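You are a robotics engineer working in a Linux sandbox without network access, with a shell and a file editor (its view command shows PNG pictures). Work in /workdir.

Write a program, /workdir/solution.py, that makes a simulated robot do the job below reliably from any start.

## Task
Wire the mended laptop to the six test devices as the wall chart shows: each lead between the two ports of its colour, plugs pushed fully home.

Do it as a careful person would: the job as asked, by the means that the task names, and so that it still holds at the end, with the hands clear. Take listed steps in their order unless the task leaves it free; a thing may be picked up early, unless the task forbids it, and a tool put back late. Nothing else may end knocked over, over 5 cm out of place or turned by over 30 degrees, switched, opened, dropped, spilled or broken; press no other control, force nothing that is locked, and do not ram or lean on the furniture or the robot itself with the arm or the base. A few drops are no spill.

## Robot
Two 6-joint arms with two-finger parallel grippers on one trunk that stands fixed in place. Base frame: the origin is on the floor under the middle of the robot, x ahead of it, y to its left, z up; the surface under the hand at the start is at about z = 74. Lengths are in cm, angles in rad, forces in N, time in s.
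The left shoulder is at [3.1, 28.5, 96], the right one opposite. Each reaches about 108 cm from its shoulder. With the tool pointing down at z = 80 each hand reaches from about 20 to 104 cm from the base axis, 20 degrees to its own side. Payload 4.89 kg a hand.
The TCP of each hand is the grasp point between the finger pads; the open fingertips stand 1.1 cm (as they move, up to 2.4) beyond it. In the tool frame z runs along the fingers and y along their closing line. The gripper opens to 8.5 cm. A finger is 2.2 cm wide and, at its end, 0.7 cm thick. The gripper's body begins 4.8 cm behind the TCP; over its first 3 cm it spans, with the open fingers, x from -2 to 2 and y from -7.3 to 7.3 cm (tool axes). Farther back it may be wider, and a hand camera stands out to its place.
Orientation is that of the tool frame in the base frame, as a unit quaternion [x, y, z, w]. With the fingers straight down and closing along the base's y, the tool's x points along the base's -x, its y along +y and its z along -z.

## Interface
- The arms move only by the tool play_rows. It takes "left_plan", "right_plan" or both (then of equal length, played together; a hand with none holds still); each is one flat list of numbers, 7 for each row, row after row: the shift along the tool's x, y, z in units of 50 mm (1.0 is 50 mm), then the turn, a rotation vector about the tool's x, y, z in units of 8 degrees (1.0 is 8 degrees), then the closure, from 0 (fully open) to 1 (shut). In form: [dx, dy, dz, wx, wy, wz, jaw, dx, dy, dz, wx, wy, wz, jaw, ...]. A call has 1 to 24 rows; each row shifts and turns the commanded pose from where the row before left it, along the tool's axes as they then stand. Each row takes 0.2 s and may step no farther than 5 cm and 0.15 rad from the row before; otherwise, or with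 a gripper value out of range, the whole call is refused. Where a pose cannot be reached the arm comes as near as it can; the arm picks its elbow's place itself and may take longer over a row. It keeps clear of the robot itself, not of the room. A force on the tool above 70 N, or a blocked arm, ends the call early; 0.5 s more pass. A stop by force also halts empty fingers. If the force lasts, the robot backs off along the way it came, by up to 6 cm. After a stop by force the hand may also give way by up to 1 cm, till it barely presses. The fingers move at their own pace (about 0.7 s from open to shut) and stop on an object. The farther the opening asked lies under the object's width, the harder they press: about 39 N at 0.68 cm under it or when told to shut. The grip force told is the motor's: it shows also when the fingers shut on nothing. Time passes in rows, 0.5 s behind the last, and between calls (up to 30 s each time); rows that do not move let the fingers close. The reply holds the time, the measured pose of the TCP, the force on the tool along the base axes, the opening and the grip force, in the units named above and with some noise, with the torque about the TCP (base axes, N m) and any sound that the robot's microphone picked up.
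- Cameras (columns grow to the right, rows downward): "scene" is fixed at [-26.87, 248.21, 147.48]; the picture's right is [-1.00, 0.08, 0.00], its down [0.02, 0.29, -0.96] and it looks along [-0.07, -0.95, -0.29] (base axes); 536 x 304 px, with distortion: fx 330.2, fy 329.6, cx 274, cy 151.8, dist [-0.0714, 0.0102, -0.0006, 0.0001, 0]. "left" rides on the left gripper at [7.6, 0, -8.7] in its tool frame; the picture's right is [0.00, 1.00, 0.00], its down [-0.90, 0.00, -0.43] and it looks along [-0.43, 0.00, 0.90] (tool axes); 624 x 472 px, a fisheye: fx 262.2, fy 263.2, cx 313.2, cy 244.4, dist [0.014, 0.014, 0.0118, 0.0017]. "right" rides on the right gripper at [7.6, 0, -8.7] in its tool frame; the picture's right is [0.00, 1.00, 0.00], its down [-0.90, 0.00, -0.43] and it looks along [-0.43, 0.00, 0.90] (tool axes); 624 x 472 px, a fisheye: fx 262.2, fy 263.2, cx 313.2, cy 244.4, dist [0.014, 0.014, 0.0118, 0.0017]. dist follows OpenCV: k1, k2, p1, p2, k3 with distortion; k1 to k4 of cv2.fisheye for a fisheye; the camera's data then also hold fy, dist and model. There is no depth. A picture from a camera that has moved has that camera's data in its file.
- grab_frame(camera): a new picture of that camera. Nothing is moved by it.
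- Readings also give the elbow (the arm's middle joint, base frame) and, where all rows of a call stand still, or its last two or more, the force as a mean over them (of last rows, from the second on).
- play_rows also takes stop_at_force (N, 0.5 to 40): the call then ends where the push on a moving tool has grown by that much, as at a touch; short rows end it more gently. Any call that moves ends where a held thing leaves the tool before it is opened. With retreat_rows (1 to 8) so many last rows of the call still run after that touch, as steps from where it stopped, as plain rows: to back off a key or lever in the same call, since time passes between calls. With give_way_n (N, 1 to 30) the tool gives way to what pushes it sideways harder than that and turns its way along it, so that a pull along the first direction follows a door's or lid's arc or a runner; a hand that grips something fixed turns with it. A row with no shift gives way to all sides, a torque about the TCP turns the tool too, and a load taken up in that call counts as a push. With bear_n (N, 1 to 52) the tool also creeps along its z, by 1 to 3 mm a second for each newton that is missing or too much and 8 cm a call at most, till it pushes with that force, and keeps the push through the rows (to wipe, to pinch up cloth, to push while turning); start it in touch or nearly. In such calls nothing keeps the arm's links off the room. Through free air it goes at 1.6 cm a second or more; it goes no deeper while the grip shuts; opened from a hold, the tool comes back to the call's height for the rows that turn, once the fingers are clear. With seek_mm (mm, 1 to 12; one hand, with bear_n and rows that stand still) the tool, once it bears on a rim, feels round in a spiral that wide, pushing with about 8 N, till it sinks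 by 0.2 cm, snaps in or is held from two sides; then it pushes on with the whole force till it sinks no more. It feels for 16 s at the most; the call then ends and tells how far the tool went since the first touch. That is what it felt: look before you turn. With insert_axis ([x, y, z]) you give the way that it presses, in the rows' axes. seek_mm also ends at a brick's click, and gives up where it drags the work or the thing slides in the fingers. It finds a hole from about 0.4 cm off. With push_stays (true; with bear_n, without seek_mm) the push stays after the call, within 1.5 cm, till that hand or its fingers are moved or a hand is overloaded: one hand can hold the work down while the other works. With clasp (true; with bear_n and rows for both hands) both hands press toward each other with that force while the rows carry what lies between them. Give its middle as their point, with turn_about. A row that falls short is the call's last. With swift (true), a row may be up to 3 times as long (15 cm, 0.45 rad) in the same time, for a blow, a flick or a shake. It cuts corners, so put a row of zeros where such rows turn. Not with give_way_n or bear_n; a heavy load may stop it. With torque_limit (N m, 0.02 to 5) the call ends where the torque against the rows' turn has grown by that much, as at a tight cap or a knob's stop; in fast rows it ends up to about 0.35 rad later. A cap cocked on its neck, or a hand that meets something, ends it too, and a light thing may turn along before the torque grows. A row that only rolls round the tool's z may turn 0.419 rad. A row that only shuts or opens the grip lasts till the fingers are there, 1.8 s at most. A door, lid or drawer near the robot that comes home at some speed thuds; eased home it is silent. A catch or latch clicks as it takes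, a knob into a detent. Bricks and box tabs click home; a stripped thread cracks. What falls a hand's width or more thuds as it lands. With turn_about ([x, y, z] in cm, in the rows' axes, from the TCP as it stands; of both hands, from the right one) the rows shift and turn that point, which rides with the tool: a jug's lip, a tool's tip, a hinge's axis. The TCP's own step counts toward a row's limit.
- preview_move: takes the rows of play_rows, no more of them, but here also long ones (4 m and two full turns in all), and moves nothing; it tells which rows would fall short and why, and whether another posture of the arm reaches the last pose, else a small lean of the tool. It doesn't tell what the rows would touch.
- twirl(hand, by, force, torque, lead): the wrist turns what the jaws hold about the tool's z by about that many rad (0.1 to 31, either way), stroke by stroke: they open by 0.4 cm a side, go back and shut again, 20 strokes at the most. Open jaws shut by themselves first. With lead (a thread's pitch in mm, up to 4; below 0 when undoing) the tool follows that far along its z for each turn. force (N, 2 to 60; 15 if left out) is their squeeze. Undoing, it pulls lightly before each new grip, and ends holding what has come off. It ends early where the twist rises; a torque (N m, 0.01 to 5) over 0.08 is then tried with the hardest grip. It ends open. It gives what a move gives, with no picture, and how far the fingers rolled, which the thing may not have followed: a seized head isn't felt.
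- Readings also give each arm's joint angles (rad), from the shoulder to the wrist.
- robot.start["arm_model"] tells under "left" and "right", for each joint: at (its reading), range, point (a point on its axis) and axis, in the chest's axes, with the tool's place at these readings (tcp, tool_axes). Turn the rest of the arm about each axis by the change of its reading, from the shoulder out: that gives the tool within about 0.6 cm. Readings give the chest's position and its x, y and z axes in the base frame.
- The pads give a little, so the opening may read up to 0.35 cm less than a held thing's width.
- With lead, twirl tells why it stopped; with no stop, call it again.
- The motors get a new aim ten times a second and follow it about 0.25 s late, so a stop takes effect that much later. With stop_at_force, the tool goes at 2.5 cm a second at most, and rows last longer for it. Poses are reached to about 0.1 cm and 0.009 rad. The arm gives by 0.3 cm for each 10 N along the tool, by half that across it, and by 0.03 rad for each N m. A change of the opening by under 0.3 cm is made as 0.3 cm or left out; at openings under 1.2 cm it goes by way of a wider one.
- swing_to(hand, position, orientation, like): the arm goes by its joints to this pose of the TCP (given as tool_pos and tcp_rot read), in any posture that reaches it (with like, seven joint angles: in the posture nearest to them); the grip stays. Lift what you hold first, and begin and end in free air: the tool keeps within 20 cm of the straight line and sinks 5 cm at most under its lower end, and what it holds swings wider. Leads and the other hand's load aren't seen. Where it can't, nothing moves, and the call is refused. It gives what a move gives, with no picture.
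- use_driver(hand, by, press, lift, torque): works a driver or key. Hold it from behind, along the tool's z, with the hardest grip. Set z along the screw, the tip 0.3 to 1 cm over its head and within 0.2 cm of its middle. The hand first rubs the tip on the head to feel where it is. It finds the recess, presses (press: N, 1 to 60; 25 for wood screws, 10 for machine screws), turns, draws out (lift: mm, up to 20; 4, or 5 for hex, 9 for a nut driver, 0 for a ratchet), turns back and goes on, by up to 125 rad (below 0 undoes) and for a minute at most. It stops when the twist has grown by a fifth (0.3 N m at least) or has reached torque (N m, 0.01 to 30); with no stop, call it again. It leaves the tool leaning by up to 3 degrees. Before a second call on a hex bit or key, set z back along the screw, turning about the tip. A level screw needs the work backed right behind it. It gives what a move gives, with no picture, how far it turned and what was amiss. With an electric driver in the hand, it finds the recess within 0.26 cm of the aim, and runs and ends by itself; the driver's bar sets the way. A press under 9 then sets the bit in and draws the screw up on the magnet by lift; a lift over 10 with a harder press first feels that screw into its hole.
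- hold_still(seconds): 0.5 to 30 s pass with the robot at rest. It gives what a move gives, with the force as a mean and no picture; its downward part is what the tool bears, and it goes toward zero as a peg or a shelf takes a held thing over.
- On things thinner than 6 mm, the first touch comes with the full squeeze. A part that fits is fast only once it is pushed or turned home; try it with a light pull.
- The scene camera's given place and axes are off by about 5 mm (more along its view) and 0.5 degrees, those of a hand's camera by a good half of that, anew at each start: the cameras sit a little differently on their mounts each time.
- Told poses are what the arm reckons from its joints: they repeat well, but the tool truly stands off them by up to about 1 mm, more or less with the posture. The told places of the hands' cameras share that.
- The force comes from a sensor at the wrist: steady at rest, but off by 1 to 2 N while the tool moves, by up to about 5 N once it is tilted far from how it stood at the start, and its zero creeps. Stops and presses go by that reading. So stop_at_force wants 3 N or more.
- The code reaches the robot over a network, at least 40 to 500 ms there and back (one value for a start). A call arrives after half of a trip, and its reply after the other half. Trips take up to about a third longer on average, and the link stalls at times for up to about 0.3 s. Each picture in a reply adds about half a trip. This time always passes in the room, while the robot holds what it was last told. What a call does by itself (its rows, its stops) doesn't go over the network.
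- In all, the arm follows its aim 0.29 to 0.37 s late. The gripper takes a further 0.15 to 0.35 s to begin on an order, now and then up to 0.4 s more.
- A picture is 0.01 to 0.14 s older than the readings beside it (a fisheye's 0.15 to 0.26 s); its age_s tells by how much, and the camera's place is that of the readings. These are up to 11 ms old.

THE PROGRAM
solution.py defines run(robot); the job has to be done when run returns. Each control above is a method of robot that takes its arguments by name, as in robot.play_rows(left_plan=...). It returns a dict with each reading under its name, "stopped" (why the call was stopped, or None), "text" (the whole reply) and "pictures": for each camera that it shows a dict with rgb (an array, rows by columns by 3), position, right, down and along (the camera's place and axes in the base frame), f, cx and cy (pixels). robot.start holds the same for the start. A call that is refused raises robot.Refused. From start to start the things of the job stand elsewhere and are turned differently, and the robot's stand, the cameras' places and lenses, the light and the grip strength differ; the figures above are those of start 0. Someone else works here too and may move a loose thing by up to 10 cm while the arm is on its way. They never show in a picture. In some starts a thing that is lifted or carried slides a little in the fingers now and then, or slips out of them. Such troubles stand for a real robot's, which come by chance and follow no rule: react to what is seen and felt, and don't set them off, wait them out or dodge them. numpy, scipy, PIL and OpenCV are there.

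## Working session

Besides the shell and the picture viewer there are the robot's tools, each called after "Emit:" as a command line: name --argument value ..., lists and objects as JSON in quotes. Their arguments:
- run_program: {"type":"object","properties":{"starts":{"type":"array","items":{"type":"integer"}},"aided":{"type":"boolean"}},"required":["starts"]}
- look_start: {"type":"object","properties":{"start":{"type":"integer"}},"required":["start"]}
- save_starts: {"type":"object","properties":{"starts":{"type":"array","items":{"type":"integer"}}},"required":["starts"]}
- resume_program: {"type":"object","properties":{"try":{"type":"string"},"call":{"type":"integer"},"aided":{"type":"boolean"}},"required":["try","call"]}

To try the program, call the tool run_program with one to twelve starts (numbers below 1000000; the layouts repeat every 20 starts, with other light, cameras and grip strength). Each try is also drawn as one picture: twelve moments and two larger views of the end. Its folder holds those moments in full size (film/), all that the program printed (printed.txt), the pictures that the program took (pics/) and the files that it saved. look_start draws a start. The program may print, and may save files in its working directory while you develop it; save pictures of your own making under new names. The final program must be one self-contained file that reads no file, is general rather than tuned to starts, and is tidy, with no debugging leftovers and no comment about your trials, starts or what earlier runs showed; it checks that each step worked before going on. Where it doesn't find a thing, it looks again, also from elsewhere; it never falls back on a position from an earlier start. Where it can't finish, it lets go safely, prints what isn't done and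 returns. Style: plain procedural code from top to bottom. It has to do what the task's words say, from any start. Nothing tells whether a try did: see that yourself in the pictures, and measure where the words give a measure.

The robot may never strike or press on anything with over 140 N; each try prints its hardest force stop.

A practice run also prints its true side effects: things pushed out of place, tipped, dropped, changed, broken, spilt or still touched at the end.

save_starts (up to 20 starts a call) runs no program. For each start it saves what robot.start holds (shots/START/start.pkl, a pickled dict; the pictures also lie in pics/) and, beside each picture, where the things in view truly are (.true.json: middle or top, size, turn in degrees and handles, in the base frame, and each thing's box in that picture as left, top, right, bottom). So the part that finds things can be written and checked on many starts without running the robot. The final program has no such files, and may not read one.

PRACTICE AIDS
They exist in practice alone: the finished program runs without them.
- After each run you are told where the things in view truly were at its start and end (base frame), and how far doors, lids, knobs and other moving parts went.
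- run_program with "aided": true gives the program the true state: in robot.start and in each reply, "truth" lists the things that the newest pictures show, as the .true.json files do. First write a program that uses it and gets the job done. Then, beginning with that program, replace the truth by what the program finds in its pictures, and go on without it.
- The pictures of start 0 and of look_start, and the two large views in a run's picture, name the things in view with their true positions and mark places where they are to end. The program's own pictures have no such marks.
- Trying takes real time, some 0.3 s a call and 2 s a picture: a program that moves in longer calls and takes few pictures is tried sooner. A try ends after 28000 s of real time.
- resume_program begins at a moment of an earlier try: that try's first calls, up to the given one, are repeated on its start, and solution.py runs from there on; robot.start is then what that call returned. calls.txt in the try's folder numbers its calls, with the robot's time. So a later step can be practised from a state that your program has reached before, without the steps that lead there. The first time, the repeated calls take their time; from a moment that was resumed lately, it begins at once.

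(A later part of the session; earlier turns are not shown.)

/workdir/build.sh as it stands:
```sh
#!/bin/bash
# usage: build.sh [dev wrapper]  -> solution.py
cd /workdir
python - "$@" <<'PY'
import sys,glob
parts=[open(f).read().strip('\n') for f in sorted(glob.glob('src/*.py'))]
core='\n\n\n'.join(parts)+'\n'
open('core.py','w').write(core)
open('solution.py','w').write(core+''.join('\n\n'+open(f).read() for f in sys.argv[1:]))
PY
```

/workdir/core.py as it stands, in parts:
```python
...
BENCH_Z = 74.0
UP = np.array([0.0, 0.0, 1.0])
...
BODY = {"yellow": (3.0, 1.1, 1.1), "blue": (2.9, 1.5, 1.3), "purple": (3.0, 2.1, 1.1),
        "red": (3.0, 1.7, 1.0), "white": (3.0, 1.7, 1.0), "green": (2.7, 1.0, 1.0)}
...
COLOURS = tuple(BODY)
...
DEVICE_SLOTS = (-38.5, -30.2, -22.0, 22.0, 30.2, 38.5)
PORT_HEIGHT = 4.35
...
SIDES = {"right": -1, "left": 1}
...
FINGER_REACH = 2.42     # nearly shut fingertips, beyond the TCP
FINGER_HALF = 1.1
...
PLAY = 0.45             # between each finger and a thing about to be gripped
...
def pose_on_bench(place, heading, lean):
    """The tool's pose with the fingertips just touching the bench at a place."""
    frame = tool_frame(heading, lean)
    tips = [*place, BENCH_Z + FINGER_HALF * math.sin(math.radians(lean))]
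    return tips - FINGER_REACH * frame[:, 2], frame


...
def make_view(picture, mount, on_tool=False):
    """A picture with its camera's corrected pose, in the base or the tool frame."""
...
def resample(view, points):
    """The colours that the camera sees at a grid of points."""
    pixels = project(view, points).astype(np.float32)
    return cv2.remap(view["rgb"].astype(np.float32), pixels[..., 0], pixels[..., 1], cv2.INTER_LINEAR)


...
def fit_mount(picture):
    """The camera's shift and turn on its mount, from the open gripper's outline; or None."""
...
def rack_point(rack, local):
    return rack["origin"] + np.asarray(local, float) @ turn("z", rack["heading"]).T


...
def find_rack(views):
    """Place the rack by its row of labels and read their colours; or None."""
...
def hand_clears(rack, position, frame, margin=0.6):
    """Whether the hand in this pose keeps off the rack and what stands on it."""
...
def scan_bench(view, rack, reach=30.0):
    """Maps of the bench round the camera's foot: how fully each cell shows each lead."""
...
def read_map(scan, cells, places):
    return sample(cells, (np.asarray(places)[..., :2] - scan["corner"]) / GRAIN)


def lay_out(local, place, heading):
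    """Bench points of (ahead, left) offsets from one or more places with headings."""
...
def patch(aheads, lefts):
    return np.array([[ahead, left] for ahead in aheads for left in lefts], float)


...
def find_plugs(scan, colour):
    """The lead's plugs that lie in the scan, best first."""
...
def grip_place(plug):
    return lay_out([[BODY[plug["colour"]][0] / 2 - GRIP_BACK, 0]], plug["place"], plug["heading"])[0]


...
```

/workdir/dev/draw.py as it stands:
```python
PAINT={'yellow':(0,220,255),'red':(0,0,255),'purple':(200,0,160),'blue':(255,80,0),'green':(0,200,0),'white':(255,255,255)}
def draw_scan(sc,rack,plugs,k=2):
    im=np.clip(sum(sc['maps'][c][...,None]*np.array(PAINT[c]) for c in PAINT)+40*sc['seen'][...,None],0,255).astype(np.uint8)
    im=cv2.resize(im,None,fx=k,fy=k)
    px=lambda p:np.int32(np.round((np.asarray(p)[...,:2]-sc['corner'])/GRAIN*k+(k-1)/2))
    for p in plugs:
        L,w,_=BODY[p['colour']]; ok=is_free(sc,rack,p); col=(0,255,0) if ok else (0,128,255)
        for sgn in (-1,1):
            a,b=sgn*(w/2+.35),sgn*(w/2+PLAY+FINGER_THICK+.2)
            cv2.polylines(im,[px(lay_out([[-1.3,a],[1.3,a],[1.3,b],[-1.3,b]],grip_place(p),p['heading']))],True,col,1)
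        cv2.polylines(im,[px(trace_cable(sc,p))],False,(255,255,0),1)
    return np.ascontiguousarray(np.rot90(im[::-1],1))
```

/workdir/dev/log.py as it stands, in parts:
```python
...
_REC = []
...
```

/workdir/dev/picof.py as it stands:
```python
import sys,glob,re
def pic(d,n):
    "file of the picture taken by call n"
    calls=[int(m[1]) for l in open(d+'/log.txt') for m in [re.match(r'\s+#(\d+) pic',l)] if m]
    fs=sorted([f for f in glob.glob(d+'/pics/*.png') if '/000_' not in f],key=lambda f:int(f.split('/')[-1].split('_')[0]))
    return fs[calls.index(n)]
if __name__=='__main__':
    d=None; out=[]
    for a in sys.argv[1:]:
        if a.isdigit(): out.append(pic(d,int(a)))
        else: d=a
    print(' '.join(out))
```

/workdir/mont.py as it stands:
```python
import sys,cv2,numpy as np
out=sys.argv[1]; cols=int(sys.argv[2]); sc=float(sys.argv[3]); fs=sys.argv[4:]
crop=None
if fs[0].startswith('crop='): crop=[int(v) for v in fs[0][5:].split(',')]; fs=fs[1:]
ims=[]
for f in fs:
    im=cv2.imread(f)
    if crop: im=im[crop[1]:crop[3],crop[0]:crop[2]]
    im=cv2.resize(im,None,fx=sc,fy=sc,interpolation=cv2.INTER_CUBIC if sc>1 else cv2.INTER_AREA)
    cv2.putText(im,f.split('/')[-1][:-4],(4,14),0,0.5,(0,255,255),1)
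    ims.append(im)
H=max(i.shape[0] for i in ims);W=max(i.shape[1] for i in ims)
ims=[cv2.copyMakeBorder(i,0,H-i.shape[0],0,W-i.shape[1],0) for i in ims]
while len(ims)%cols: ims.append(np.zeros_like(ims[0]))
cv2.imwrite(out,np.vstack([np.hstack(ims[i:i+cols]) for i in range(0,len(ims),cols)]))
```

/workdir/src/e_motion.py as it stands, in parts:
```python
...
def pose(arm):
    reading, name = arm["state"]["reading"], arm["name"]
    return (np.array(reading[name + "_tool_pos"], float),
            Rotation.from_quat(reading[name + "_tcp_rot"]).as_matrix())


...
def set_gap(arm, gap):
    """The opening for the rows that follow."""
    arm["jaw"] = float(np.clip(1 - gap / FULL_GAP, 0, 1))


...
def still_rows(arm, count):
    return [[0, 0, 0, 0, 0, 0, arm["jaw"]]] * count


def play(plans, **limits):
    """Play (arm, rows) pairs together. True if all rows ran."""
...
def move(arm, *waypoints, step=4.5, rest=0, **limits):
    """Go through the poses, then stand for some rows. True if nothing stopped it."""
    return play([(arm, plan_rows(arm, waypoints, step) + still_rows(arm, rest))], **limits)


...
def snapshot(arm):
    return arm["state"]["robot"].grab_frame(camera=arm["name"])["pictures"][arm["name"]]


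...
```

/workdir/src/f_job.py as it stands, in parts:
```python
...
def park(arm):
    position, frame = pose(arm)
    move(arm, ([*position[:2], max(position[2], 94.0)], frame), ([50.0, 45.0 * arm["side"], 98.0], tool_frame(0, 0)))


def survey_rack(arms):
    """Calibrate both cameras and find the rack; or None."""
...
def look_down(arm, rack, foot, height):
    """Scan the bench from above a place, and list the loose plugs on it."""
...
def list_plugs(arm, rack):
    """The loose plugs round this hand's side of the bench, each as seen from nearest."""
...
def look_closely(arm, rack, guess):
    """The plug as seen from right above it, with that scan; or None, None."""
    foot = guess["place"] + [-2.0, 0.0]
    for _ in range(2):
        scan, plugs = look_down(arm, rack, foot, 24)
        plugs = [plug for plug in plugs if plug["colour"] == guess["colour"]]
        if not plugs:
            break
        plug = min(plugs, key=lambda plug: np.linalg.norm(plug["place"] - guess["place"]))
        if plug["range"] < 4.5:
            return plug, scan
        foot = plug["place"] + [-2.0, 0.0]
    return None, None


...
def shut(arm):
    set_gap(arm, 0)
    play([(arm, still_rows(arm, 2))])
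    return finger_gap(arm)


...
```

```bash
cd /workdir; grep -m2 HEARD runs/009_start1/log.txt; cat > dev/prof.py <<'EOF'
import sys,re,numpy as np
TIPL={'yellow':.9,'blue':1.2,'purple':.9,'red':.9,'white':.9,'green':1.4}
rows=[]
for d in sys.argv[1:]:
    L=open(d+'/log.txt').read().split('\n')
    for i,l in enumerate(L):
        if l.startswith('> push_home'):
            m=re.search(r'port\((\w+),([-\d.]+),',l); j=i+1; T=[]; pre=None
            while not L[j].startswith('< push_home'):
                q=re.findall(r'\[([^\]]*)\]',L[j])
                if L[j].startswith('   tip'):
                    if len(q)==1: pre=np.array(q[0].split(),float)
                    else: T.append((*map(float,q[0].split()),*map(float,q[1].split()),'snap' in L[j]))
                j+=1
            T=np.array(T); snap=T[-1,6]>0
            x=T[:,0]-TIPL[m[1]]
            f=lambda a:np.interp(a,np.maximum.accumulate(x),-T[:,3],right=np.nan)
            rows.append((m[1],f"{m[1]:6} {m[2]:>5} s{d.split('start')[1]:3} pre yz {pre[1]:5.2f} {pre[2]:5.2f} | F@ "+' '.join(f'{f(a):3.0f}' for a in (-.9,-.7,-.5,-.3,-.1))+f" max {-T[:,3].min():3.0f} end x {x[-1]:5.2f} yz {T[-1,1]:5.2f} {T[-1,2]:5.2f} F {-T[-1,3]:3.0f} {T[-1,4]:3.0f} {T[-1,5]:3.0f} {'snap' if snap else '----'}"))
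for c,r in sorted(rows,key=lambda r:r[0]): print(r)
EOF
python dev/prof.py runs/009_start{1,2,5,8,14,16}
```

```text
     HEARD ['heard: snap'] 'snap'
     HEARD ['heard: snap'] 'snap'
blue    22.0 s1   pre yz  0.06  0.04 | F@   2   4   6  12  13 max  13 end x  0.06 yz -0.01 -0.01 F  11   1   1 snap
blue     6.0 s1   pre yz  0.01  0.00 | F@   4   4   6  13  10 max  14 end x -0.03 yz  0.02 -0.05 F   9  -1   0 snap
blue     6.0 s2   pre yz -0.00  0.04 | F@   1   3   4   8   8 max   8 end x -0.02 yz  0.00 -0.06 F   8   2  -3 snap
blue    22.0 s2   pre yz  0.02  0.02 | F@   1   4   5   9  12 max  12 end x  0.06 yz  0.01 -0.05 F  12   2   0 snap
blue     6.0 s5   pre yz  0.03 -0.07 | F@   6   4  13  17  15 max  18 end x  0.03 yz -0.02 -0.04 F  13   1   2 snap
blue    22.0 s5   pre yz  0.05  0.01 | F@   2   4   5   9  10 max  11 end x  0.12 yz -0.00 -0.03 F  11   1   1 snap
blue     6.0 s8   pre yz  0.04  0.03 | F@   3   6   7  15  12 max  15 end x  0.04 yz -0.03 -0.05 F  13   2   3 snap
blue    22.0 s8   pre yz -0.03 -0.01 | F@   4   6   9  12  17 max  19 end x  0.02 yz -0.00 -0.03 F  15  -0  -0 snap
blue     6.0 s14  pre yz  0.02 -0.08 | F@   2   4   5  12  13 max  13 end x  0.05 yz  0.01 -0.07 F  11   0   2 snap
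blue    22.0 s14  pre yz -0.06  0.00 | F@   1   4   6  11  12 max  16 end x  0.14 yz  0.04 -0.02 F  14   3   3 snap
blue     6.0 s16  pre yz  0.02 -0.03 | F@   2   5   7  13  10 max  13 end x  0.10 yz -0.06 -0.05 F   9   0  -2 snap
blue    22.0 s16  pre yz -0.04  0.00 | F@   3   4   6  12  11 max  13 end x  0.10 yz -0.07 -0.01 F   9  -2  -1 snap
green  -38.5 s1   pre yz  0.05 -0.00 | F@   8   5  13  19 nan max  20 end x -0.11 yz  0.03 -0.04 F  15  -2   1 snap
green  -10.0 s1   pre yz  0.02 -0.02 | F@   7   6  12  16  16 max  17 end x  0.03 yz -0.01 -0.07 F  15  -3   1 snap
green  -38.5 s2   pre yz  0.05 -0.04 | F@   4   6  10  10 nan max  10 end x -0.15 yz -0.03 -0.03 F  10   1   1 snap
green  -10.0 s2   pre yz -0.00  0.03 | F@   5   5  14  17 nan max  19 end x -0.14 yz -0.02 -0.05 F  14  -3   0 snap
green  -38.5 s5   pre yz  0.02 -0.02 | F@   3   2   6   9   8 max  10 end x -0.04 yz  0.03 -0.05 F   8   1  -0 snap
green  -10.0 s5   pre yz  0.04 -0.05 | F@ nan nan nan nan nan max  38 end x -1.15 yz  0.07 -0.02 F  38  -2   8 ----
green  -10.0 s5   pre yz -0.01  0.03 | F@   6   6  23  31  26 max  35 end x  0.13 yz  0.02 -0.18 F  20   1  -1 snap
green  -10.0 s8   pre yz  0.03  0.03 | F@   5   4   6  13  13 max  14 end x -0.01 yz  0.03 -0.14 F  13  -2  -2 snap
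green  -38.5 s14  pre yz -0.03 -0.02 | F@   4   4   9   9 nan max  10 end x -0.20 yz  0.04 -0.03 F   9   1   2 snap
green  -10.0 s14  pre yz  0.02  0.06 | F@   7   6  16  19  15 max  21 end x -0.10 yz  0.07 -0.05 F  15   0  -0 snap
green  -38.5 s16  pre yz -0.00 -0.01 | F@   7   6  13  19  16 max  19 end x -0.05 yz -0.02 -0.08 F  17  -0   1 snap
green  -10.0 s16  pre yz -0.00  0.03 | F@   4   3   6   9   9 max   9 end x -0.03 yz  0.01 -0.05 F   9  -1  -4 snap
purple  30.2 s1   pre yz  0.03  0.01 | F@  -0   5  14  22  20 max  22 end x  0.08 yz -0.04 -0.09 F  18   1   1 snap
purple   2.0 s1   pre yz  0.04  0.02 | F@  -0   7  16  22  18 max  23 end x  0.00 yz -0.02 -0.05 F  16   1  -1 snap
purple  30.2 s2   pre yz  0.01  0.01 | F@  -0   4  10  15  13 max  16 end x  0.07 yz -0.01 -0.08 F  10   1  -1 snap
purple   2.0 s2   pre yz  0.01 -0.01 | F@  -0   2  33 nan nan max  37 end x -0.33 yz  0.01  0.01 F  37   9   6 ----
purple  30.2 s5   pre yz -0.03  0.06 | F@  -0   2   7  12   9 max  12 end x -0.03 yz -0.03 -0.10 F   9   0  -3 snap
purple   2.0 s5   pre yz  0.01 -0.05 | F@  -0   4  32  37 nan max  38 end x -0.24 yz -0.03 -0.09 F  38   8   4 ----
purple  30.2 s8   pre yz  0.02  0.03 | F@   0   2   7  13   9 max  13 end x  0.03 yz -0.01 -0.05 F   9   0  -2 snap
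purple   2.0 s8   pre yz -0.06  0.03 | F@   1   3   8  10   9 max  11 end x  0.03 yz -0.05 -0.04 F  10   2  -1 snap
purple  30.2 s14  pre yz  0.03  0.04 | F@   0   4  10  15  13 max  16 end x  0.09 yz  0.03 -0.07 F  11   0  -1 snap
purple   2.0 s14  pre yz  0.01 -0.05 | F@   0   4  12  22  18 max  22 end x  0.06 yz  0.01 -0.16 F  15   3  -0 snap
purple  30.2 s16  pre yz -0.07  0.01 | F@  -0   3  10  19  16 max  20 end x  0.12 yz -0.07 -0.10 F  13  -2  -0 snap
purple   2.0 s16  pre yz  0.05 -0.01 | F@   0   5  12  18  14 max  19 end x -0.05 yz -0.05 -0.03 F  14   1  -1 snap
red    -30.2 s1   pre yz  0.01  0.02 | F@   0   3   8  14  11 max  14 end x -0.02 yz  0.02 -0.07 F  10   1  -2 snap
red     -2.0 s1   pre yz -0.02 -0.03 | F@  -0   1   6  10   9 max  10 end x  0.04 yz  0.02 -0.13 F   9  -2  -2 snap
red    -30.2 s2   pre yz -0.03  0.02 | F@   1   4  11  22  19 max  23 end x  0.05 yz  0.01 -0.07 F  16  -1   1 snap
red     -2.0 s2   pre yz  0.05 -0.01 | F@  -0   3   7  10  11 max  11 end x -0.03 yz -0.03 -0.08 F  10  -2  -1 snap
red    -30.2 s5   pre yz -0.01  0.04 | F@  -0   2   5   9   8 max  10 end x -0.04 yz  0.01 -0.08 F   8   1  -2 snap
red     -2.0 s5   pre yz -0.00  0.00 | F@   0   2  12  19  15 max  19 end x -0.01 yz  0.04 -0.09 F  14   1  -1 snap
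red     -2.0 s8   pre yz  0.03  0.03 | F@   0   1   8  14  12 max  15 end x  0.02 yz  0.04 -0.03 F  13  -4   1 snap
red    -30.2 s8   pre yz -0.00 -0.01 | F@   1   1   6  10   9 max  10 end x -0.05 yz  0.03 -0.01 F   9   0  -2 snap
red    -30.2 s14  pre yz -0.02 -0.01 | F@   0   4  10  16  13 max  17 end x  0.11 yz  0.03 -0.12 F  12  -1  -1 snap
red     -2.0 s14  pre yz  0.04 -0.03 | F@   0   2   7   9   9 max   9 end x  0.00 yz  0.09 -0.10 F   9   1  -0 snap
white   -6.0 s1   pre yz  0.02 -0.06 | F@   0   2  12  16  14 max  17 end x  0.07 yz  0.02 -0.12 F  12  -1  -1 snap
white  -22.0 s1   pre yz -0.02  0.02 | F@   0   1   7  11   9 max  11 end x  0.03 yz  0.05 -0.06 F   9   1   0 snap
white   -6.0 s2   pre yz  0.06  0.03 | F@   1   6  10  14  12 max  14 end x -0.08 yz -0.02 -0.09 F  12  -2   1 snap
white  -22.0 s2   pre yz  0.05  0.12 | F@  -0   5  10  12   9 max  13 end x -0.09 yz -0.02  0.00 F   9  -1  -1 snap
white   -6.0 s5   pre yz -0.05  0.01 | F@  -0   0   3   9   8 max  10 end x  0.06 yz  0.02 -0.09 F   9   1  -1 snap
white  -22.0 s5   pre yz  0.07  0.01 | F@  -0   5  12  18 nan max  19 end x -0.13 yz  0.05  0.00 F  14  -2   2 snap
white   -6.0 s8   pre yz -0.01  0.00 | F@  -0   1   4   7   8 max   9 end x  0.09 yz  0.01 -0.13 F   8   0  -2 snap
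white  -22.0 s8   pre yz -0.04  0.03 | F@  -0   7   9  15  13 max  15 end x  0.05 yz  0.04 -0.07 F  11   0   1 snap
white   -6.0 s14  pre yz -0.04  0.07 | F@  -0   5   9  15  12 max  16 end x -0.04 yz  0.05 -0.07 F  11   0  -3 snap
white  -22.0 s14  pre yz -0.04  0.05 | F@  -0   3   9  12  16 max  20 end x  0.04 yz  0.05 -0.05 F  13   2  -1 snap
white  -22.0 s16  pre yz  0.03  0.07 | F@   0   2   5  10   8 max  10 end x  0.10 yz -0.02 -0.05 F   9  -1  -3 snap
white   -6.0 s16  pre yz  0.02 -0.04 | F@  -0   1   8  12  14 max  16 end x  0.14 yz  0.03 -0.10 F  10  -2   0 snap
yellow  38.5 s1   pre yz -0.01 -0.02 | F@   1  10  14  20  17 max  21 end x -0.04 yz -0.02  0.01 F  16   2   0 snap
yellow  10.0 s1   pre yz -0.05 -0.06 | F@   1   7   8  12  13 max  13 end x -0.10 yz -0.04  0.02 F  13   2   3 snap
yellow  38.5 s2   pre yz -0.01 -0.01 | F@  -1   4  12  18  17 max  19 end x -0.02 yz  0.03 -0.04 F  16   0   2 snap
yellow  10.0 s2   pre yz  0.04 -0.00 | F@   0   4   9  13 nan max  14 end x -0.12 yz  0.00 -0.03 F  14   1   2 snap
yellow  10.0 s5   pre yz -0.05  0.08 | F@   1   6  14  15 nan max  16 end x -0.12 yz  0.01 -0.04 F  16   3   2 snap
yellow  38.5 s5   pre yz -0.06  0.03 | F@   0   5  10  14  14 max  14 end x  0.02 yz  0.02 -0.02 F  14   4   0 snap
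yellow  10.0 s8   pre yz  0.04 -0.02 | F@   0   4  11  20  16 max  21 end x  0.03 yz -0.02 -0.03 F  16   0   3 snap
yellow  38.5 s8   pre yz -0.02  0.01 | F@   1   5   8  11  11 max  12 end x  0.01 yz -0.02 -0.05 F  11  -1   0 snap
yellow  10.0 s14  pre yz  0.01 -0.01 | F@  -0   7  11  22  18 max  22 end x -0.01 yz  0.02 -0.04 F  16   1   2 snap
yellow  38.5 s14  pre yz -0.01 -0.02 | F@  -0   3   6  11  11 max  11 end x -0.09 yz  0.03 -0.02 F  11   2   3 snap
yellow  38.5 s16  pre yz -0.04 -0.00 | F@   0   3   7  15  13 max  15 end x  0.03 yz -0.08 -0.00 F  12  -2   1 snap
yellow  10.0 s16  pre yz  0.03 -0.00 | F@  -0   4   9  20  18 max  21 end x -0.02 yz -0.04 -0.03 F  17   1   0 snap
```

```bash
cd /workdir
cat > dev/story.py <<'EOF'
import sys,re
for d in sys.argv[1:]:
    print(d); n=0
    for l in open(d+'/log.txt'):
        m=re.match(r'\s+#(\d+) pic',l)
        if m: n=m[1]
        if l.startswith(('< look_closely','< find_pinch','< plan_pull','< grip_plug None','< carry False','< push_home','< put_down','!')) or (l.startswith('< come_down') and float(l.split()[-1])>.2):
            print(' ',n,l.strip()[2:130].replace(', scan]','').replace('look_closely [plug',''))
EOF
python dev/story.py runs/009_start{8,16} | grep -v "push_home True"; grep efforts runs/009_start16/log.txt | head -6 | sed 's/array//g' | cut -c1-250
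```

```text
runs/009_start8
  23 (white,[70.8  -4.22],-27,fit=0.89,free=True,under=,to=-6.0)
  54 (red,[ 68.42 -18.94],1,fit=0.86,free=True,under=,to=-2.0)
  86 (red,[ 68.4 -25.1],-44,fit=0.87,free=True,under=,to=-30.2)
  116 (white,[ 68.95 -10.9 ],-14,fit=0.87,free=True,under=,to=-22.0)
  148 (green,[ 65.31 -37.21],-13,fit=0.87,free=True,under=,to=-10.0)
  187 (blue,[68.52  1.81],35,fit=0.87,free=True,under=,to=6.0)
  221 (blue,[69.1   9.48],20,fit=0.86,free=True,under=,to=22.0)
  256 (yellow,[63.46 19.86],4,fit=0.91,free=True,under=,to=10.0)
  289 (purple,[71.52 25.52],10,fit=0.87,free=True,under=,to=30.2)
  320 (yellow,[62.87 26.64],29,fit=0.88,free=True,under=,to=38.5)
  354 (green,[ 64.61 -23.59],-75,fit=0.88,free=False,under=,to=-38.5)
  354 find_pinch [[ 63.45 -11.47], 87.00]
  354 plan_pull [[ 7.37 10.71], -25.73]
  365 (green,[ 64.58 -12.01],-116,fit=0.90,free=False,under=,to=-38.5)
  365 find_pinch [[66.69 -7.76], 58.20]
  365 plan_pull [[-10.46   7.72], 73.81]
  376 (green,[63.69 -5.85],-142,fit=0.89,free=False,under=,to=-38.5)
  376 find_pinch [[66.95 -3.13], 38.40]
  376 plan_pull [[-1.02  5.91], 44.00]
  387 (green,[70.16 -8.38],-99,fit=0.77,free=False,under=,to=-38.5)
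  387 find_pinch [[67.14  5.72], -38.70]
  387 plan_pull [[-9.99 -0.36], 34.49]
  398 (green,[72.06 -7.11],-68,fit=0.85,free=False,under=,to=-38.5)
  398 find_pinch None
  402 (green,[72.05 -7.14],-68,fit=0.85,free=False,under=,to=-38.5)
  402 find_pinch None
  406 (green,[72.06 -7.1 ],-68,fit=0.85,free=False,under=,to=-38.5)
  406 find_pinch [[58.54  4.31], 5.60]
  406 plan_pull [[-3.07 -2.56], 12.41]
  406 come_down 0.37
  415 (green,[72.54 -7.02],-71,fit=0.66,free=False,under=,to=-38.5)
  415 find_pinch [[60.41  1.19], 7.20]
  415 plan_pull [[-7.2 -3.5], 23.02]
  425 (green,[72.87 -6.77],-65,fit=0.67,free=False,under=,to=-38.5)
  425 find_pinch [[60.76  0.91], 0.75]
  425 plan_pull [[-8.76 -9.61], 42.56]
  435 (green,[73.15 -6.6 ],-62,fit=0.76,free=False,under=,to=-38.5)
  435 find_pinch [[61.17  0.64], 3.90]
  435 plan_pull [[-8.76 -4.83], 28.44]
  445 (green,[73.48 -6.37],-59,fit=0.74,free=False,under=,to=-38.5)
  445 find_pinch [[61.2   0.37], 7.05]
  445 plan_pull [[ -8.14 -10.14], 43.31]
  455 (green,[73.71 -6.3 ],-57,fit=0.76,free=False,under=,to=-38.5)
  455 find_pinch [[61.22  0.07], 3.15]
  455 plan_pull [[ -7.83 -10.38], 43.26]
  466 (purple,[72.72 19.41],-25,fit=0.86,free=False,under=,to=2.0)
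  466 find_pinch [[67.37 21.88], -24.75]
  466 plan_pull [[-5.68  5.63], -14.81]
  477 (purple,[66.09 23.35],-45,fit=0.88,free=False,under=,to=2.0)
  477 find_pinch [[59.81 28.89], -33.00]
  477 plan_pull [[-12.32  -4.14], 46.06]
  488 (purple,[55.65 20.95],-44,fit=0.88,free=True,under=,to=2.0)
runs/009_start16
  23 (white,[ 65.66 -11.08],11,fit=0.89,free=True,under=,to=-22.0)
  54 (green,[ 59.23 -38.13],1,fit=0.87,free=True,under=,to=-38.5)
  91 (white,[64.38 -4.72],32,fit=0.91,free=True,under=,to=-6.0)
  123 (green,[ 59.24 -31.39],27,fit=0.85,free=True,under=,to=-10.0)
  160 (purple,[60.85 18.08],8,fit=0.85,free=True,under=,to=30.2)
  193 (blue,[60.65  0.68],-20,fit=0.86,free=True,under=,to=6.0)
  227 (blue,[63.04  6.84],-19,fit=0.87,free=True,under=,to=22.0)
  262 (purple,[62.15 11.9 ],-21,fit=0.87,free=True,under=,to=2.0)
  299 look_closely [None, None]
  305 look_closely [None, None]
  311 look_closely [None, None]
  317 look_closely [None, None]
  323 look_closely [None, None]
  329 look_closely [None, None]
  335 look_closely [None, None]
  341 look_closely [None, None]
  347 look_closely [None, None]
  353 look_closely [None, None]
  359 look_closely [None, None]
  365 look_closely [None, None]
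  370 (yellow,[67.93 36.51],10,fit=0.91,free=True,under=,to=38.5)
  402 (yellow,[68.9  30.03],10,fit=0.92,free=False,under=,to=10.0)
  402 find_pinch [[65.06 29.37], 9.75]
  402 plan_pull [[-7.87  1.42], -17.40]
  413 (yellow,[61.78 29.74],-14,fit=0.92,free=True,under=,to=10.0)
  efforts [('red', ([ 58.13, -18.86]), 463), ('white', ([ 65.69, -10.95]), 15), ('red', ([ 57.88, -12.24]), 458), ('green', ([ 58.91, -31.58]), 63), ('white', ([64.32, -4.39]), 92), ('green', ([ 59.22, -38.14]), 16)]
  efforts [('red', ([ 58.13, -18.84]), 263), ('red', ([ 57.81, -12.21]), 259), ('green', ([ 58.91, -31.52]), 63), ('white', ([64.35, -4.52]), 52), ('green', ([ 59.19, -38.06]), 16)]
  efforts [('red', ([ 58.18, -18.83]), 263), ('red', ([ 57.87, -12.2 ]), 258), ('green', ([ 59.27, -31.42]), 63), ('white', ([64.34, -4.48]), 52)]
  efforts [('red', ([ 58.13, -18.82]), 63), ('red', ([ 57.79, -12.14]), 419), ('green', ([ 59.26, -31.41]), 63)]
  efforts [('red', ([ 58.11, -18.86]), 423), ('red', ([ 57.8 , -12.18]), 419)]
  efforts [('purple', ([61.84, 11.54]), 58), ('blue', ([63.  ,  6.79]), 256), ('purple', ([60.78, 18.14]), 16), ('blue', ([60.57,  0.63]), 213), ('yellow', ([69.03, 30.14]), 456), ('yellow', ([67.93, 36.55]), 406)]
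```

```bash
cd /workdir && python mont.py v/m.png 2 1.0 crop=0,0,624,330 $(python dev/picof.py runs/009_start8 148 354 365 398 runs/009_start16 295 299 123 402)
```

```text
(no output)
```

View /workdir/v/m.png

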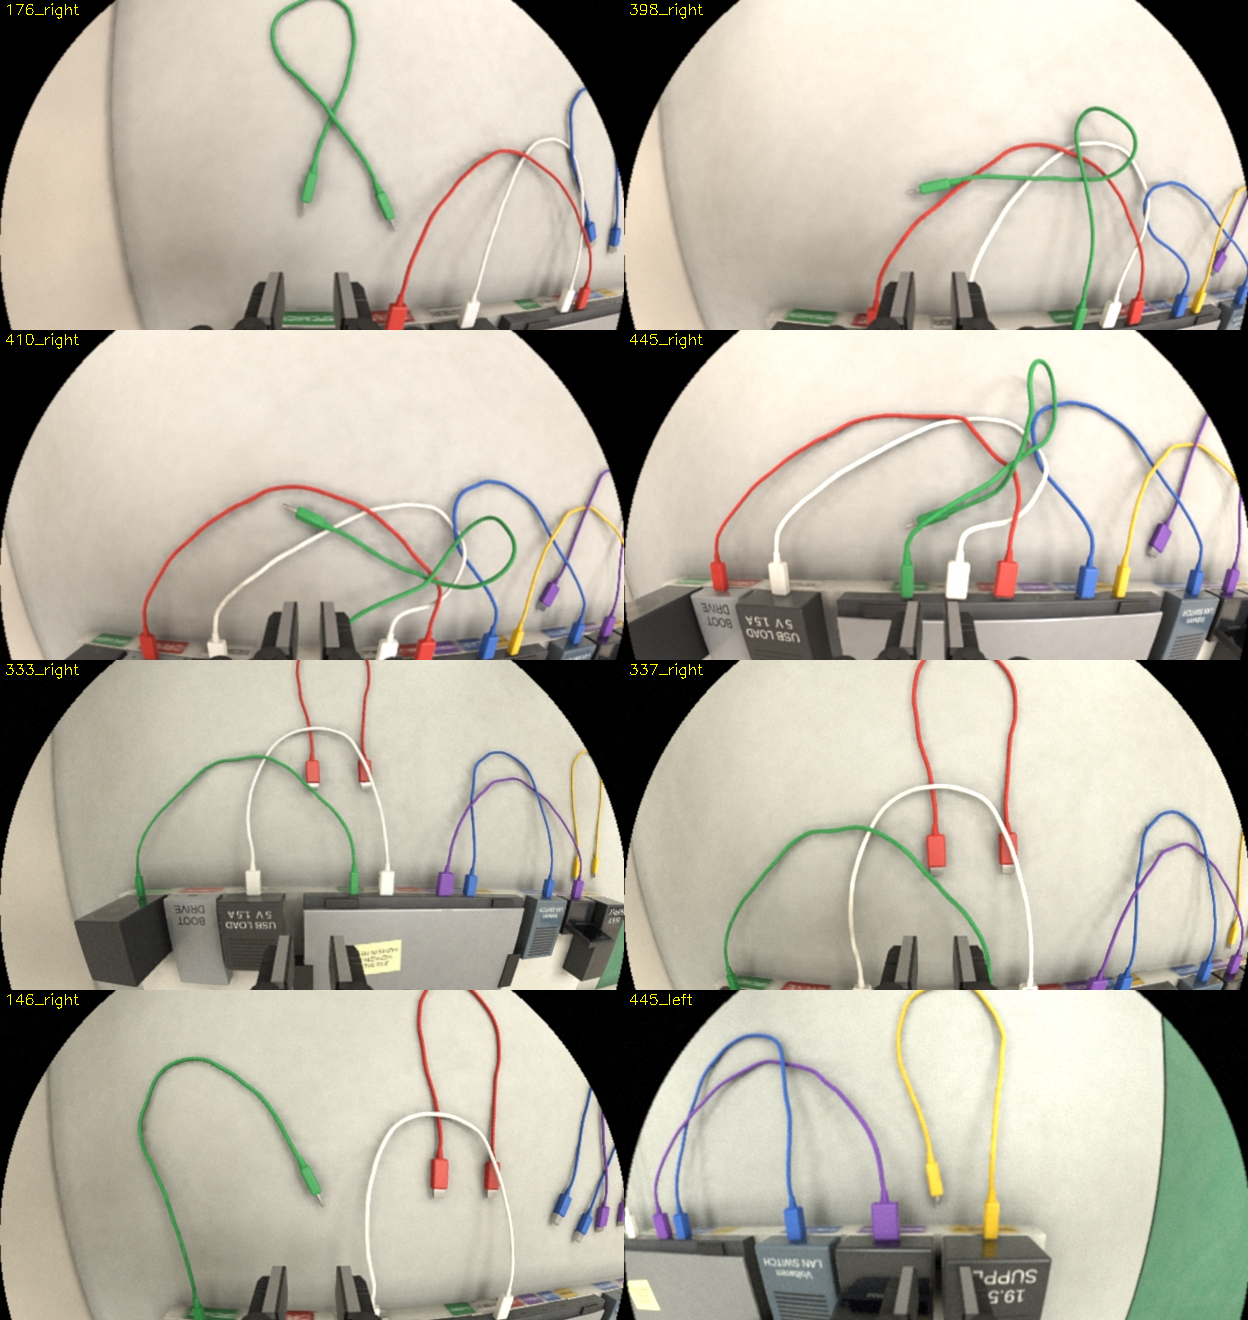

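```bash
cd /workdir && for s in 2 5; do awk '/> push_home.*purple,2.0/{f=1} f&&/pic/{print} f&&/< push_home/{exit}' runs/009_start$s/log.txt; done; awk '/> push_home.*green,-10/{f=1} f&&/pic/{print} f&&/< push_home/{exit}' runs/009_start5/log.txt;  awk '/> push_home.*purple,2.0/{f=1} f&&/tip/{print} f&&/< push_home/{exit}' runs/009_start2/log.txt
cat >> dev/picof.py <<'EOF'
def load(d,n):
    import json,cv2
    f=pic(d,n); p=json.load(open(f[:-4]+'.json')); p['rgb']=cv2.imread(f)[...,::-1].copy(); return p
def setup(d):
    "mounts and rack of a run"
    import core
    ps=[load(d,2),load(d,3)]; ms=[core.fit_mount(p) for p in ps]
    return dict(zip(('right','left'),ms)),core.find_rack([core.make_view(p,m) for p,m in zip(ps,ms)])
def view(d,n,ms):
    import core
    return core.make_view(load(d,n),ms['left' if 'left' in pic(d,n) else 'right'])
EOF
cat > /tmp/t4.py <<'EOF'
import sys; sys.path[:0]=['/workdir','/workdir/dev']
from core import *; from picof import *
d='runs/009_start16'; ms,rack=setup(d); v=view(d,299,ms); sc=scan_bench(v,rack)
print(read_map(sc,sc['maps']['red'],lay_out(patch(np.arange(-5,2,.7),[0]),np.array([58.15,-18.86]),3)).round(2))
print(resample(v,np.array([[[58.15,-18.86,75],[54,-19,74.4],[58,-22,74]]])))
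EOF
python /tmp/t4.py
```

```text
  #379 pic left
  #398 pic left
  #466 pic left
  #486 pic left
  #371 pic right
  #387 pic right
> push_home [left, port(purple,2.0,[ 78.23 -11.99  78.31]), {'tip': array([-2.69, -0.  ,  2.72]), 'axis': array([-0.98, -0.  ,  0.21])}]
   tip [-1.2  -0.05 -0.01]
   tip [-0.76  0.04  0.  ]
   tip [-0.28  0.01 -0.01]
   tip [-0.17 -0.07  0.  ] [0.3 0.7 0.1] None
   tip [-0.09 -0.04  0.  ] [0.1 0.4 0.2] None
   tip [ 0.05 -0.04  0.02] [0.2 0.5 0.7] None
   tip [ 0.14 -0.01  0.08] [-0.2 -0.2  0.6] None
   tip [ 0.19 -0.    0.08] [-1.8 -0.3  0.8] None
   tip [ 0.25 -0.01  0.07] [-4.8  2.   1. ] None
   tip [0.3  0.02 0.08] [-7.3  3.2  1.6] None
   tip [0.32 0.02 0.07] [-9.5  3.1  1.3] None
   tip [0.32 0.03 0.07] [-12.6   3.1   1.7] None
   tip [0.33 0.03 0.07] [-16.3   5.7   2.3] None
   tip [0.33 0.03 0.06] [-19.2   5.7   2.9] None
   tip [0.33 0.01 0.07] [-22.1   6.3   3.2] None
   tip [ 0.36 -0.01  0.07] [-27.2   6.4   4.2] None
   tip [ 0.36 -0.    0.07] [-31.1   8.6   4.7] None
   tip [ 0.36 -0.02  0.07] [-33.7   8.1   5.2] None
   tip [0.55 0.01 0.02] [-32.7   8.9   6.4] None
   tip [0.57 0.   0.01] [-35.1  10.1   7. ] None
   tip [0.57 0.01 0.01] [-37.1   9.1   6.5] None
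[0.91 0.8  0.66 0.69 0.98 1.   0.97 0.99 1.   1.  ]
[[[240.375    103.375     91.6875  ]
  [210.41992   81.958984  68.      ]
  [ 79.34375  165.75      91.6875  ]]]
```

```bash
cd /workdir && cat >> /tmp/t4.py <<'EOF'
exec(open('/workdir/dev/draw.py').read())
P=[p for c in COLOURS for p in find_plugs(sc,c)]; print(P)
cv2.imwrite('v/a.png',draw_scan(sc,rack,P,1))
EOF
python /tmp/t4.py; python mont.py v/b.png 3 2.0 crop=212,190,412,360 $(python dev/picof.py runs/009_start2 379 398 runs/009_start5 466 486 371 387); python - <<'EOF'
import cv2,numpy as np
a=cv2.imread('/workdir/v/a.png');b=cv2.imread('/workdir/v/b.png')
a=cv2.copyMakeBorder(a,0,0,0,b.shape[1]-a.shape[1],0)
cv2.imwrite('/workdir/v/m.png',np.vstack([b,a]))
EOF
```

```text
[0.91 0.8  0.66 0.69 0.98 1.   0.97 0.99 1.   1.  ]
[[[240.375    103.375     91.6875  ]
  [210.41992   81.958984  68.      ]
  [ 79.34375  165.75      91.6875  ]]]
[{'colour': 'red', 'place': array([ 58.20081046, -18.81035868]), 'heading': np.float64(2.0999999999999943), 'fit': np.float64(0.8704636486321291)}, {'colour': 'red', 'place': array([ 57.85081046, -12.10035868]), 'heading': np.float64(5.25), 'fit': np.float64(0.6213965217229882)}]
```

View /workdir/v/m.png

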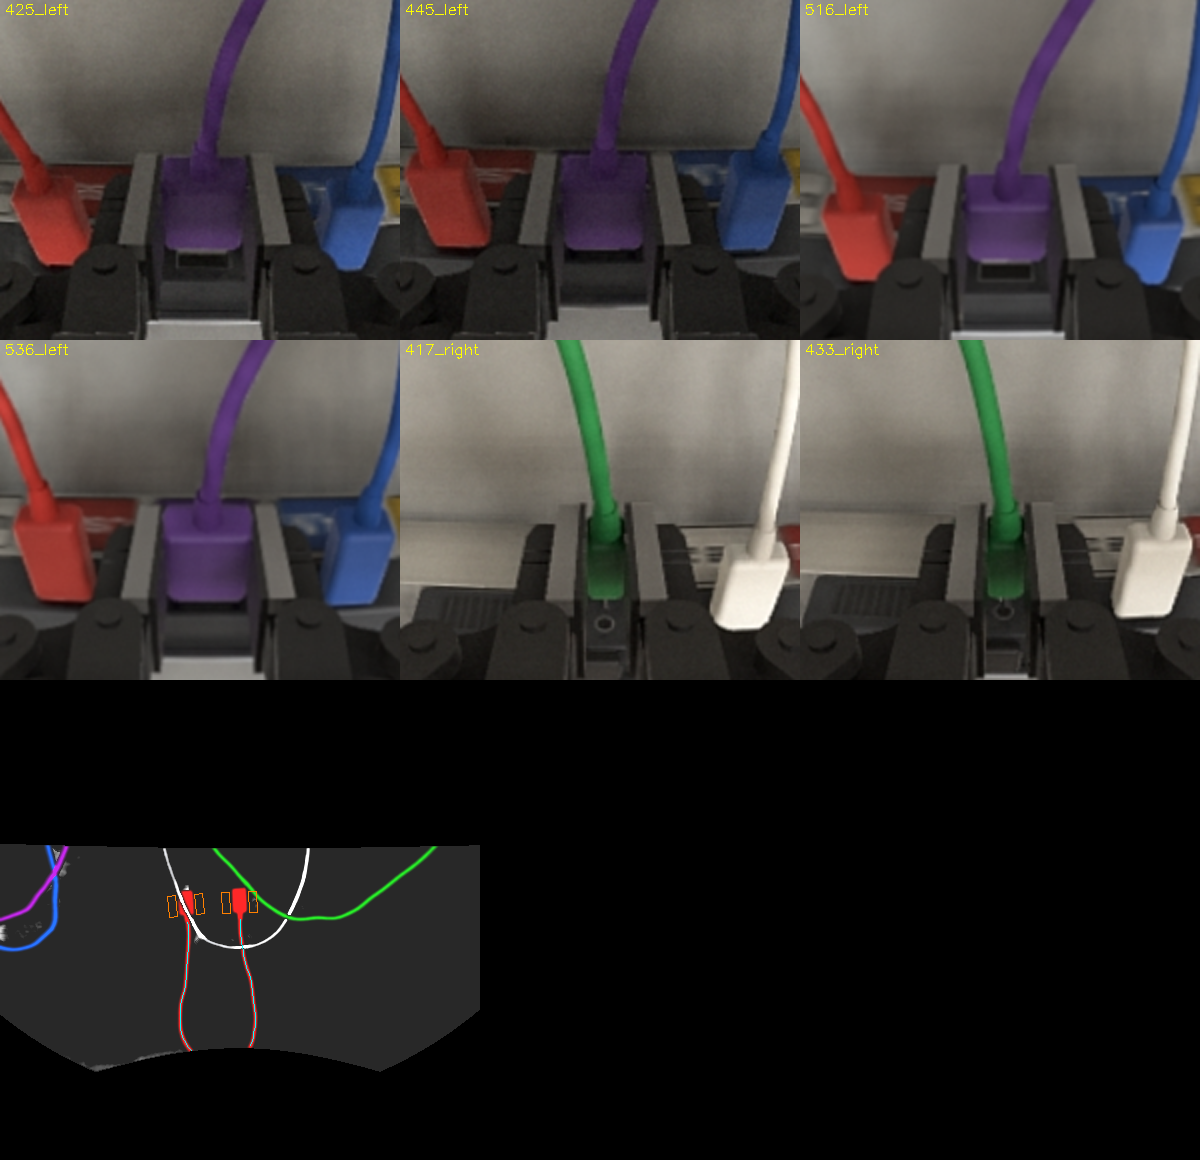

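```bash
cd /workdir && cat > dev/grips.py <<'EOF'
import sys,re
def grips(d):
    "per grip: colour, slot, close look, pic after grip, pic before port, pic after push, landing"
    out=[];g=None
    for l in open(d+'/log.txt'):
        m=re.match(r'\s+#(\d+) pic',l)
        if m:
            last=int(m[1])
            if g is not None: g['pics'].append(last)
        if l.startswith('> grip_plug'):
            g={'colour':re.search(r'plug\((\w+)',l)[1],'slot':re.search(r'to=([-\d.]+)',l)[1],'pics':[last],'line':l}; out.append(g)
        if l.startswith('< push_home') or l.startswith('< grip_plug None') or l.startswith('< carry False'): g=None
    return out
if __name__=='__main__':
    for g in grips(sys.argv[1]): print(g['colour'],g['slot'],g['pics'])
EOF
python dev/grips.py runs/009_start2 | grep purple;  python dev/grips.py runs/009_start5 | grep -E "purple|green"
```

```text
purple 30.2 [266, 271, 276, 291]
purple 2.0 [369, 374, 379, 398]
green -38.5 [23, 28, 33, 50]
purple 30.2 [282, 287, 292, 306]
green -10.0 [361, 366, 371, 387]
green -10.0 [405, 410, 415, 437]
purple 2.0 [456, 461, 466, 486]
```

```bash
cd /workdir && python mont.py v/a.png 3 1.33 crop=162,20,462,280 $(python dev/picof.py runs/009_start2 369 runs/009_start5 456 361); python mont.py v/b.png 6 2.5 crop=272,230,352,350 $(python dev/picof.py runs/009_start2 271 374 runs/009_start5 287 461 28 366 runs/009_start2 276 379 runs/009_start5 292 466 33 371); python - <<'EOF'
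import cv2,numpy as np
a=cv2.imread('/workdir/v/a.png');b=cv2.imread('/workdir/v/b.png')
a=cv2.copyMakeBorder(a,0,0,0,b.shape[1]-a.shape[1],0)
cv2.imwrite('/workdir/v/m.png',np.vstack([a,b]))
EOF
```

```text
(no output)
```

View /workdir/v/m.png

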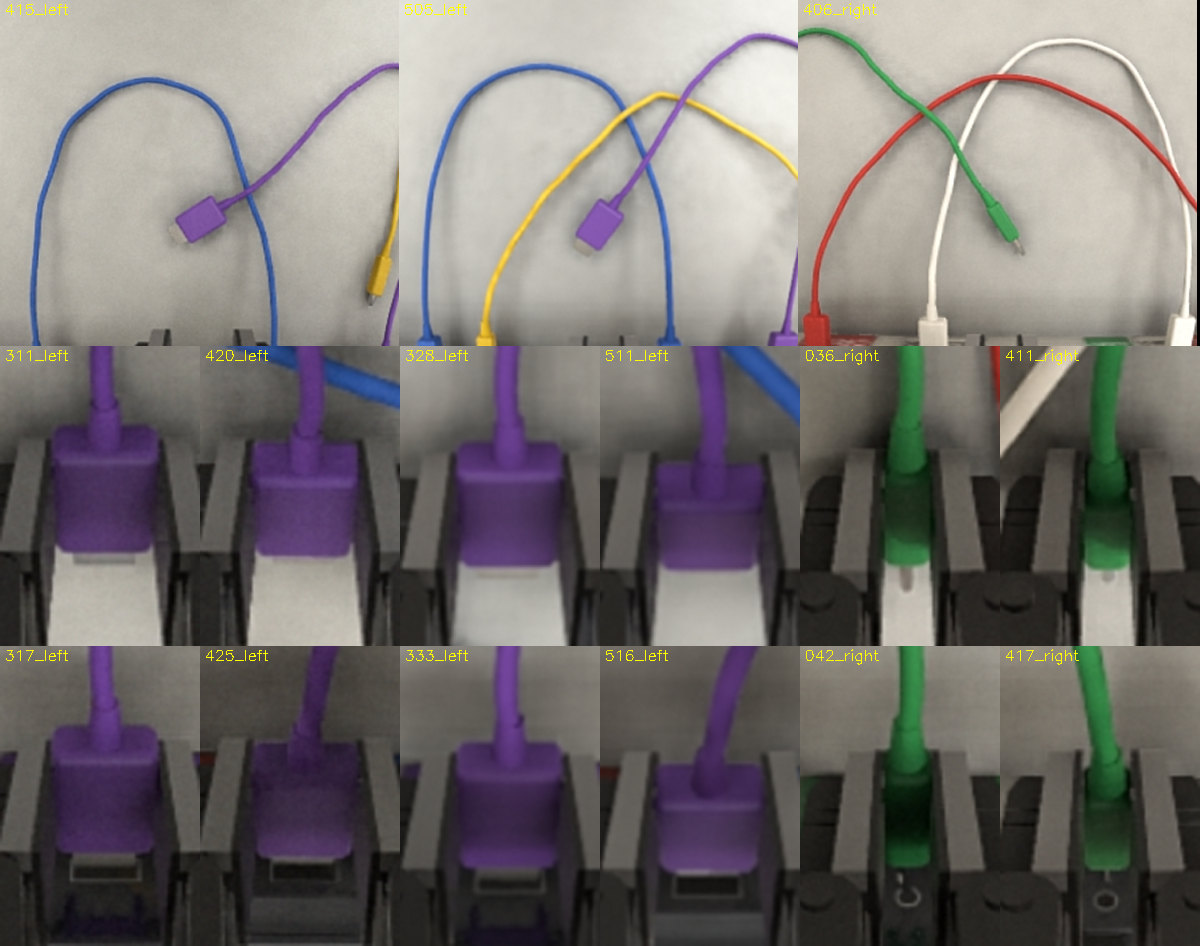

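```bash
cd /workdir
cat > dev/calib.py <<'EOF'
def run(robot):
    state = {"robot": robot, "reading": robot.start, "snaps": 0}
    arms = [{"name": name, "side": side, "state": state, "jaw": 0.0, "mount": None} for name, side in SIDES.items()]
    rack = survey_rack(arms)
    for port in rack['ports']: port['place']=rack_point(rack,[0,port['slot'],PORT_HEIGHT])
    for arm in arms:
        arm["colours"] = [port["colour"] for port in rack["ports"] if port["slot"] in DEVICE_SLOTS and port["slot"] * arm["side"] > 0]
        park(arm)
    for arm in arms:
        plugs=list_plugs(arm,rack)
        for colour in arm['colours']:
            own=[p for p in plugs if p['colour']==colour and p['free']]
            if not own: continue
            plug,scan=look_closely(arm,rack,min(own,key=lambda p:p['place'][0]))
            if plug is None or not plug['free']: continue
            L,w,h=BODY[colour]
            for lean in (12,20,4,-4,-12):
                if not hand_clears(rack,*pose_on_bench(grip_place(plug),plug['heading'],lean)): continue
                goal,frame=pose_on_bench(grip_place(plug),plug['heading'],lean)
                goal[2]=BENCH_Z+FINGER_REACH*math.cos(math.radians(lean))+FINGER_HALF*abs(math.sin(math.radians(lean)))
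                set_gap(arm,w+2*PLAY)
                move(arm,([*goal[:2],pose(arm)[0][2]],frame),(goal+0.7*UP,frame),rest=1)
                move(arm,(goal-0.4*UP,frame),step=0.1,stop_at_force=3.5)
                landing=pose(arm)[0][2]-goal[2]
                gap=shut(arm); p0,f0=pose(arm)
                centre=f0.T@(np.array([*plug['place'],BENCH_Z+landing+h/2])-p0)
                ahead=f0.T@np.cross(f0[:,1],UP)
                a=snapshot(arm)
                move(arm,(p0+4*UP,f0),rest=1)
                b=snapshot(arm)
                move(arm,(p0+0.08*UP,f0),step=2,rest=1)
                for q in (a,b): q['rgb']=q['rgb'][:380].copy()
                _REC.append(dict(colour=colour,lean=lean,centre=centre,ahead=ahead,gap=gap,pics=(a,b),mount=arm['mount'],landing=landing))
                set_gap(arm,w+2*PLAY); play([(arm,still_rows(arm,2))]); move(arm,(p0+2*UP,f0))
            move(arm,(pose(arm)[0]+6*UP,pose(arm)[1]))
        park(arm)
EOF
python - <<'EOF'
s=open('src/f_job.py').read()
s=s.replace('''    foot = guess["place"] + [-2.0, 0.0]
    for _ in range(2):
        scan, plugs = look_down(arm, rack, foot, 24)
''','''    for _ in range(3):
        scan, plugs = look_down(arm, rack, guess["place"] + [-2.0, 0.0], 24)
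''').replace('''        foot = plug["place"] + [-2.0, 0.0]
''','''        guess = plug
''')
open('src/f_job.py','w').write(s)
EOF
./build.sh dev/calib.py dev/log.py
```

```text
(no output)
```

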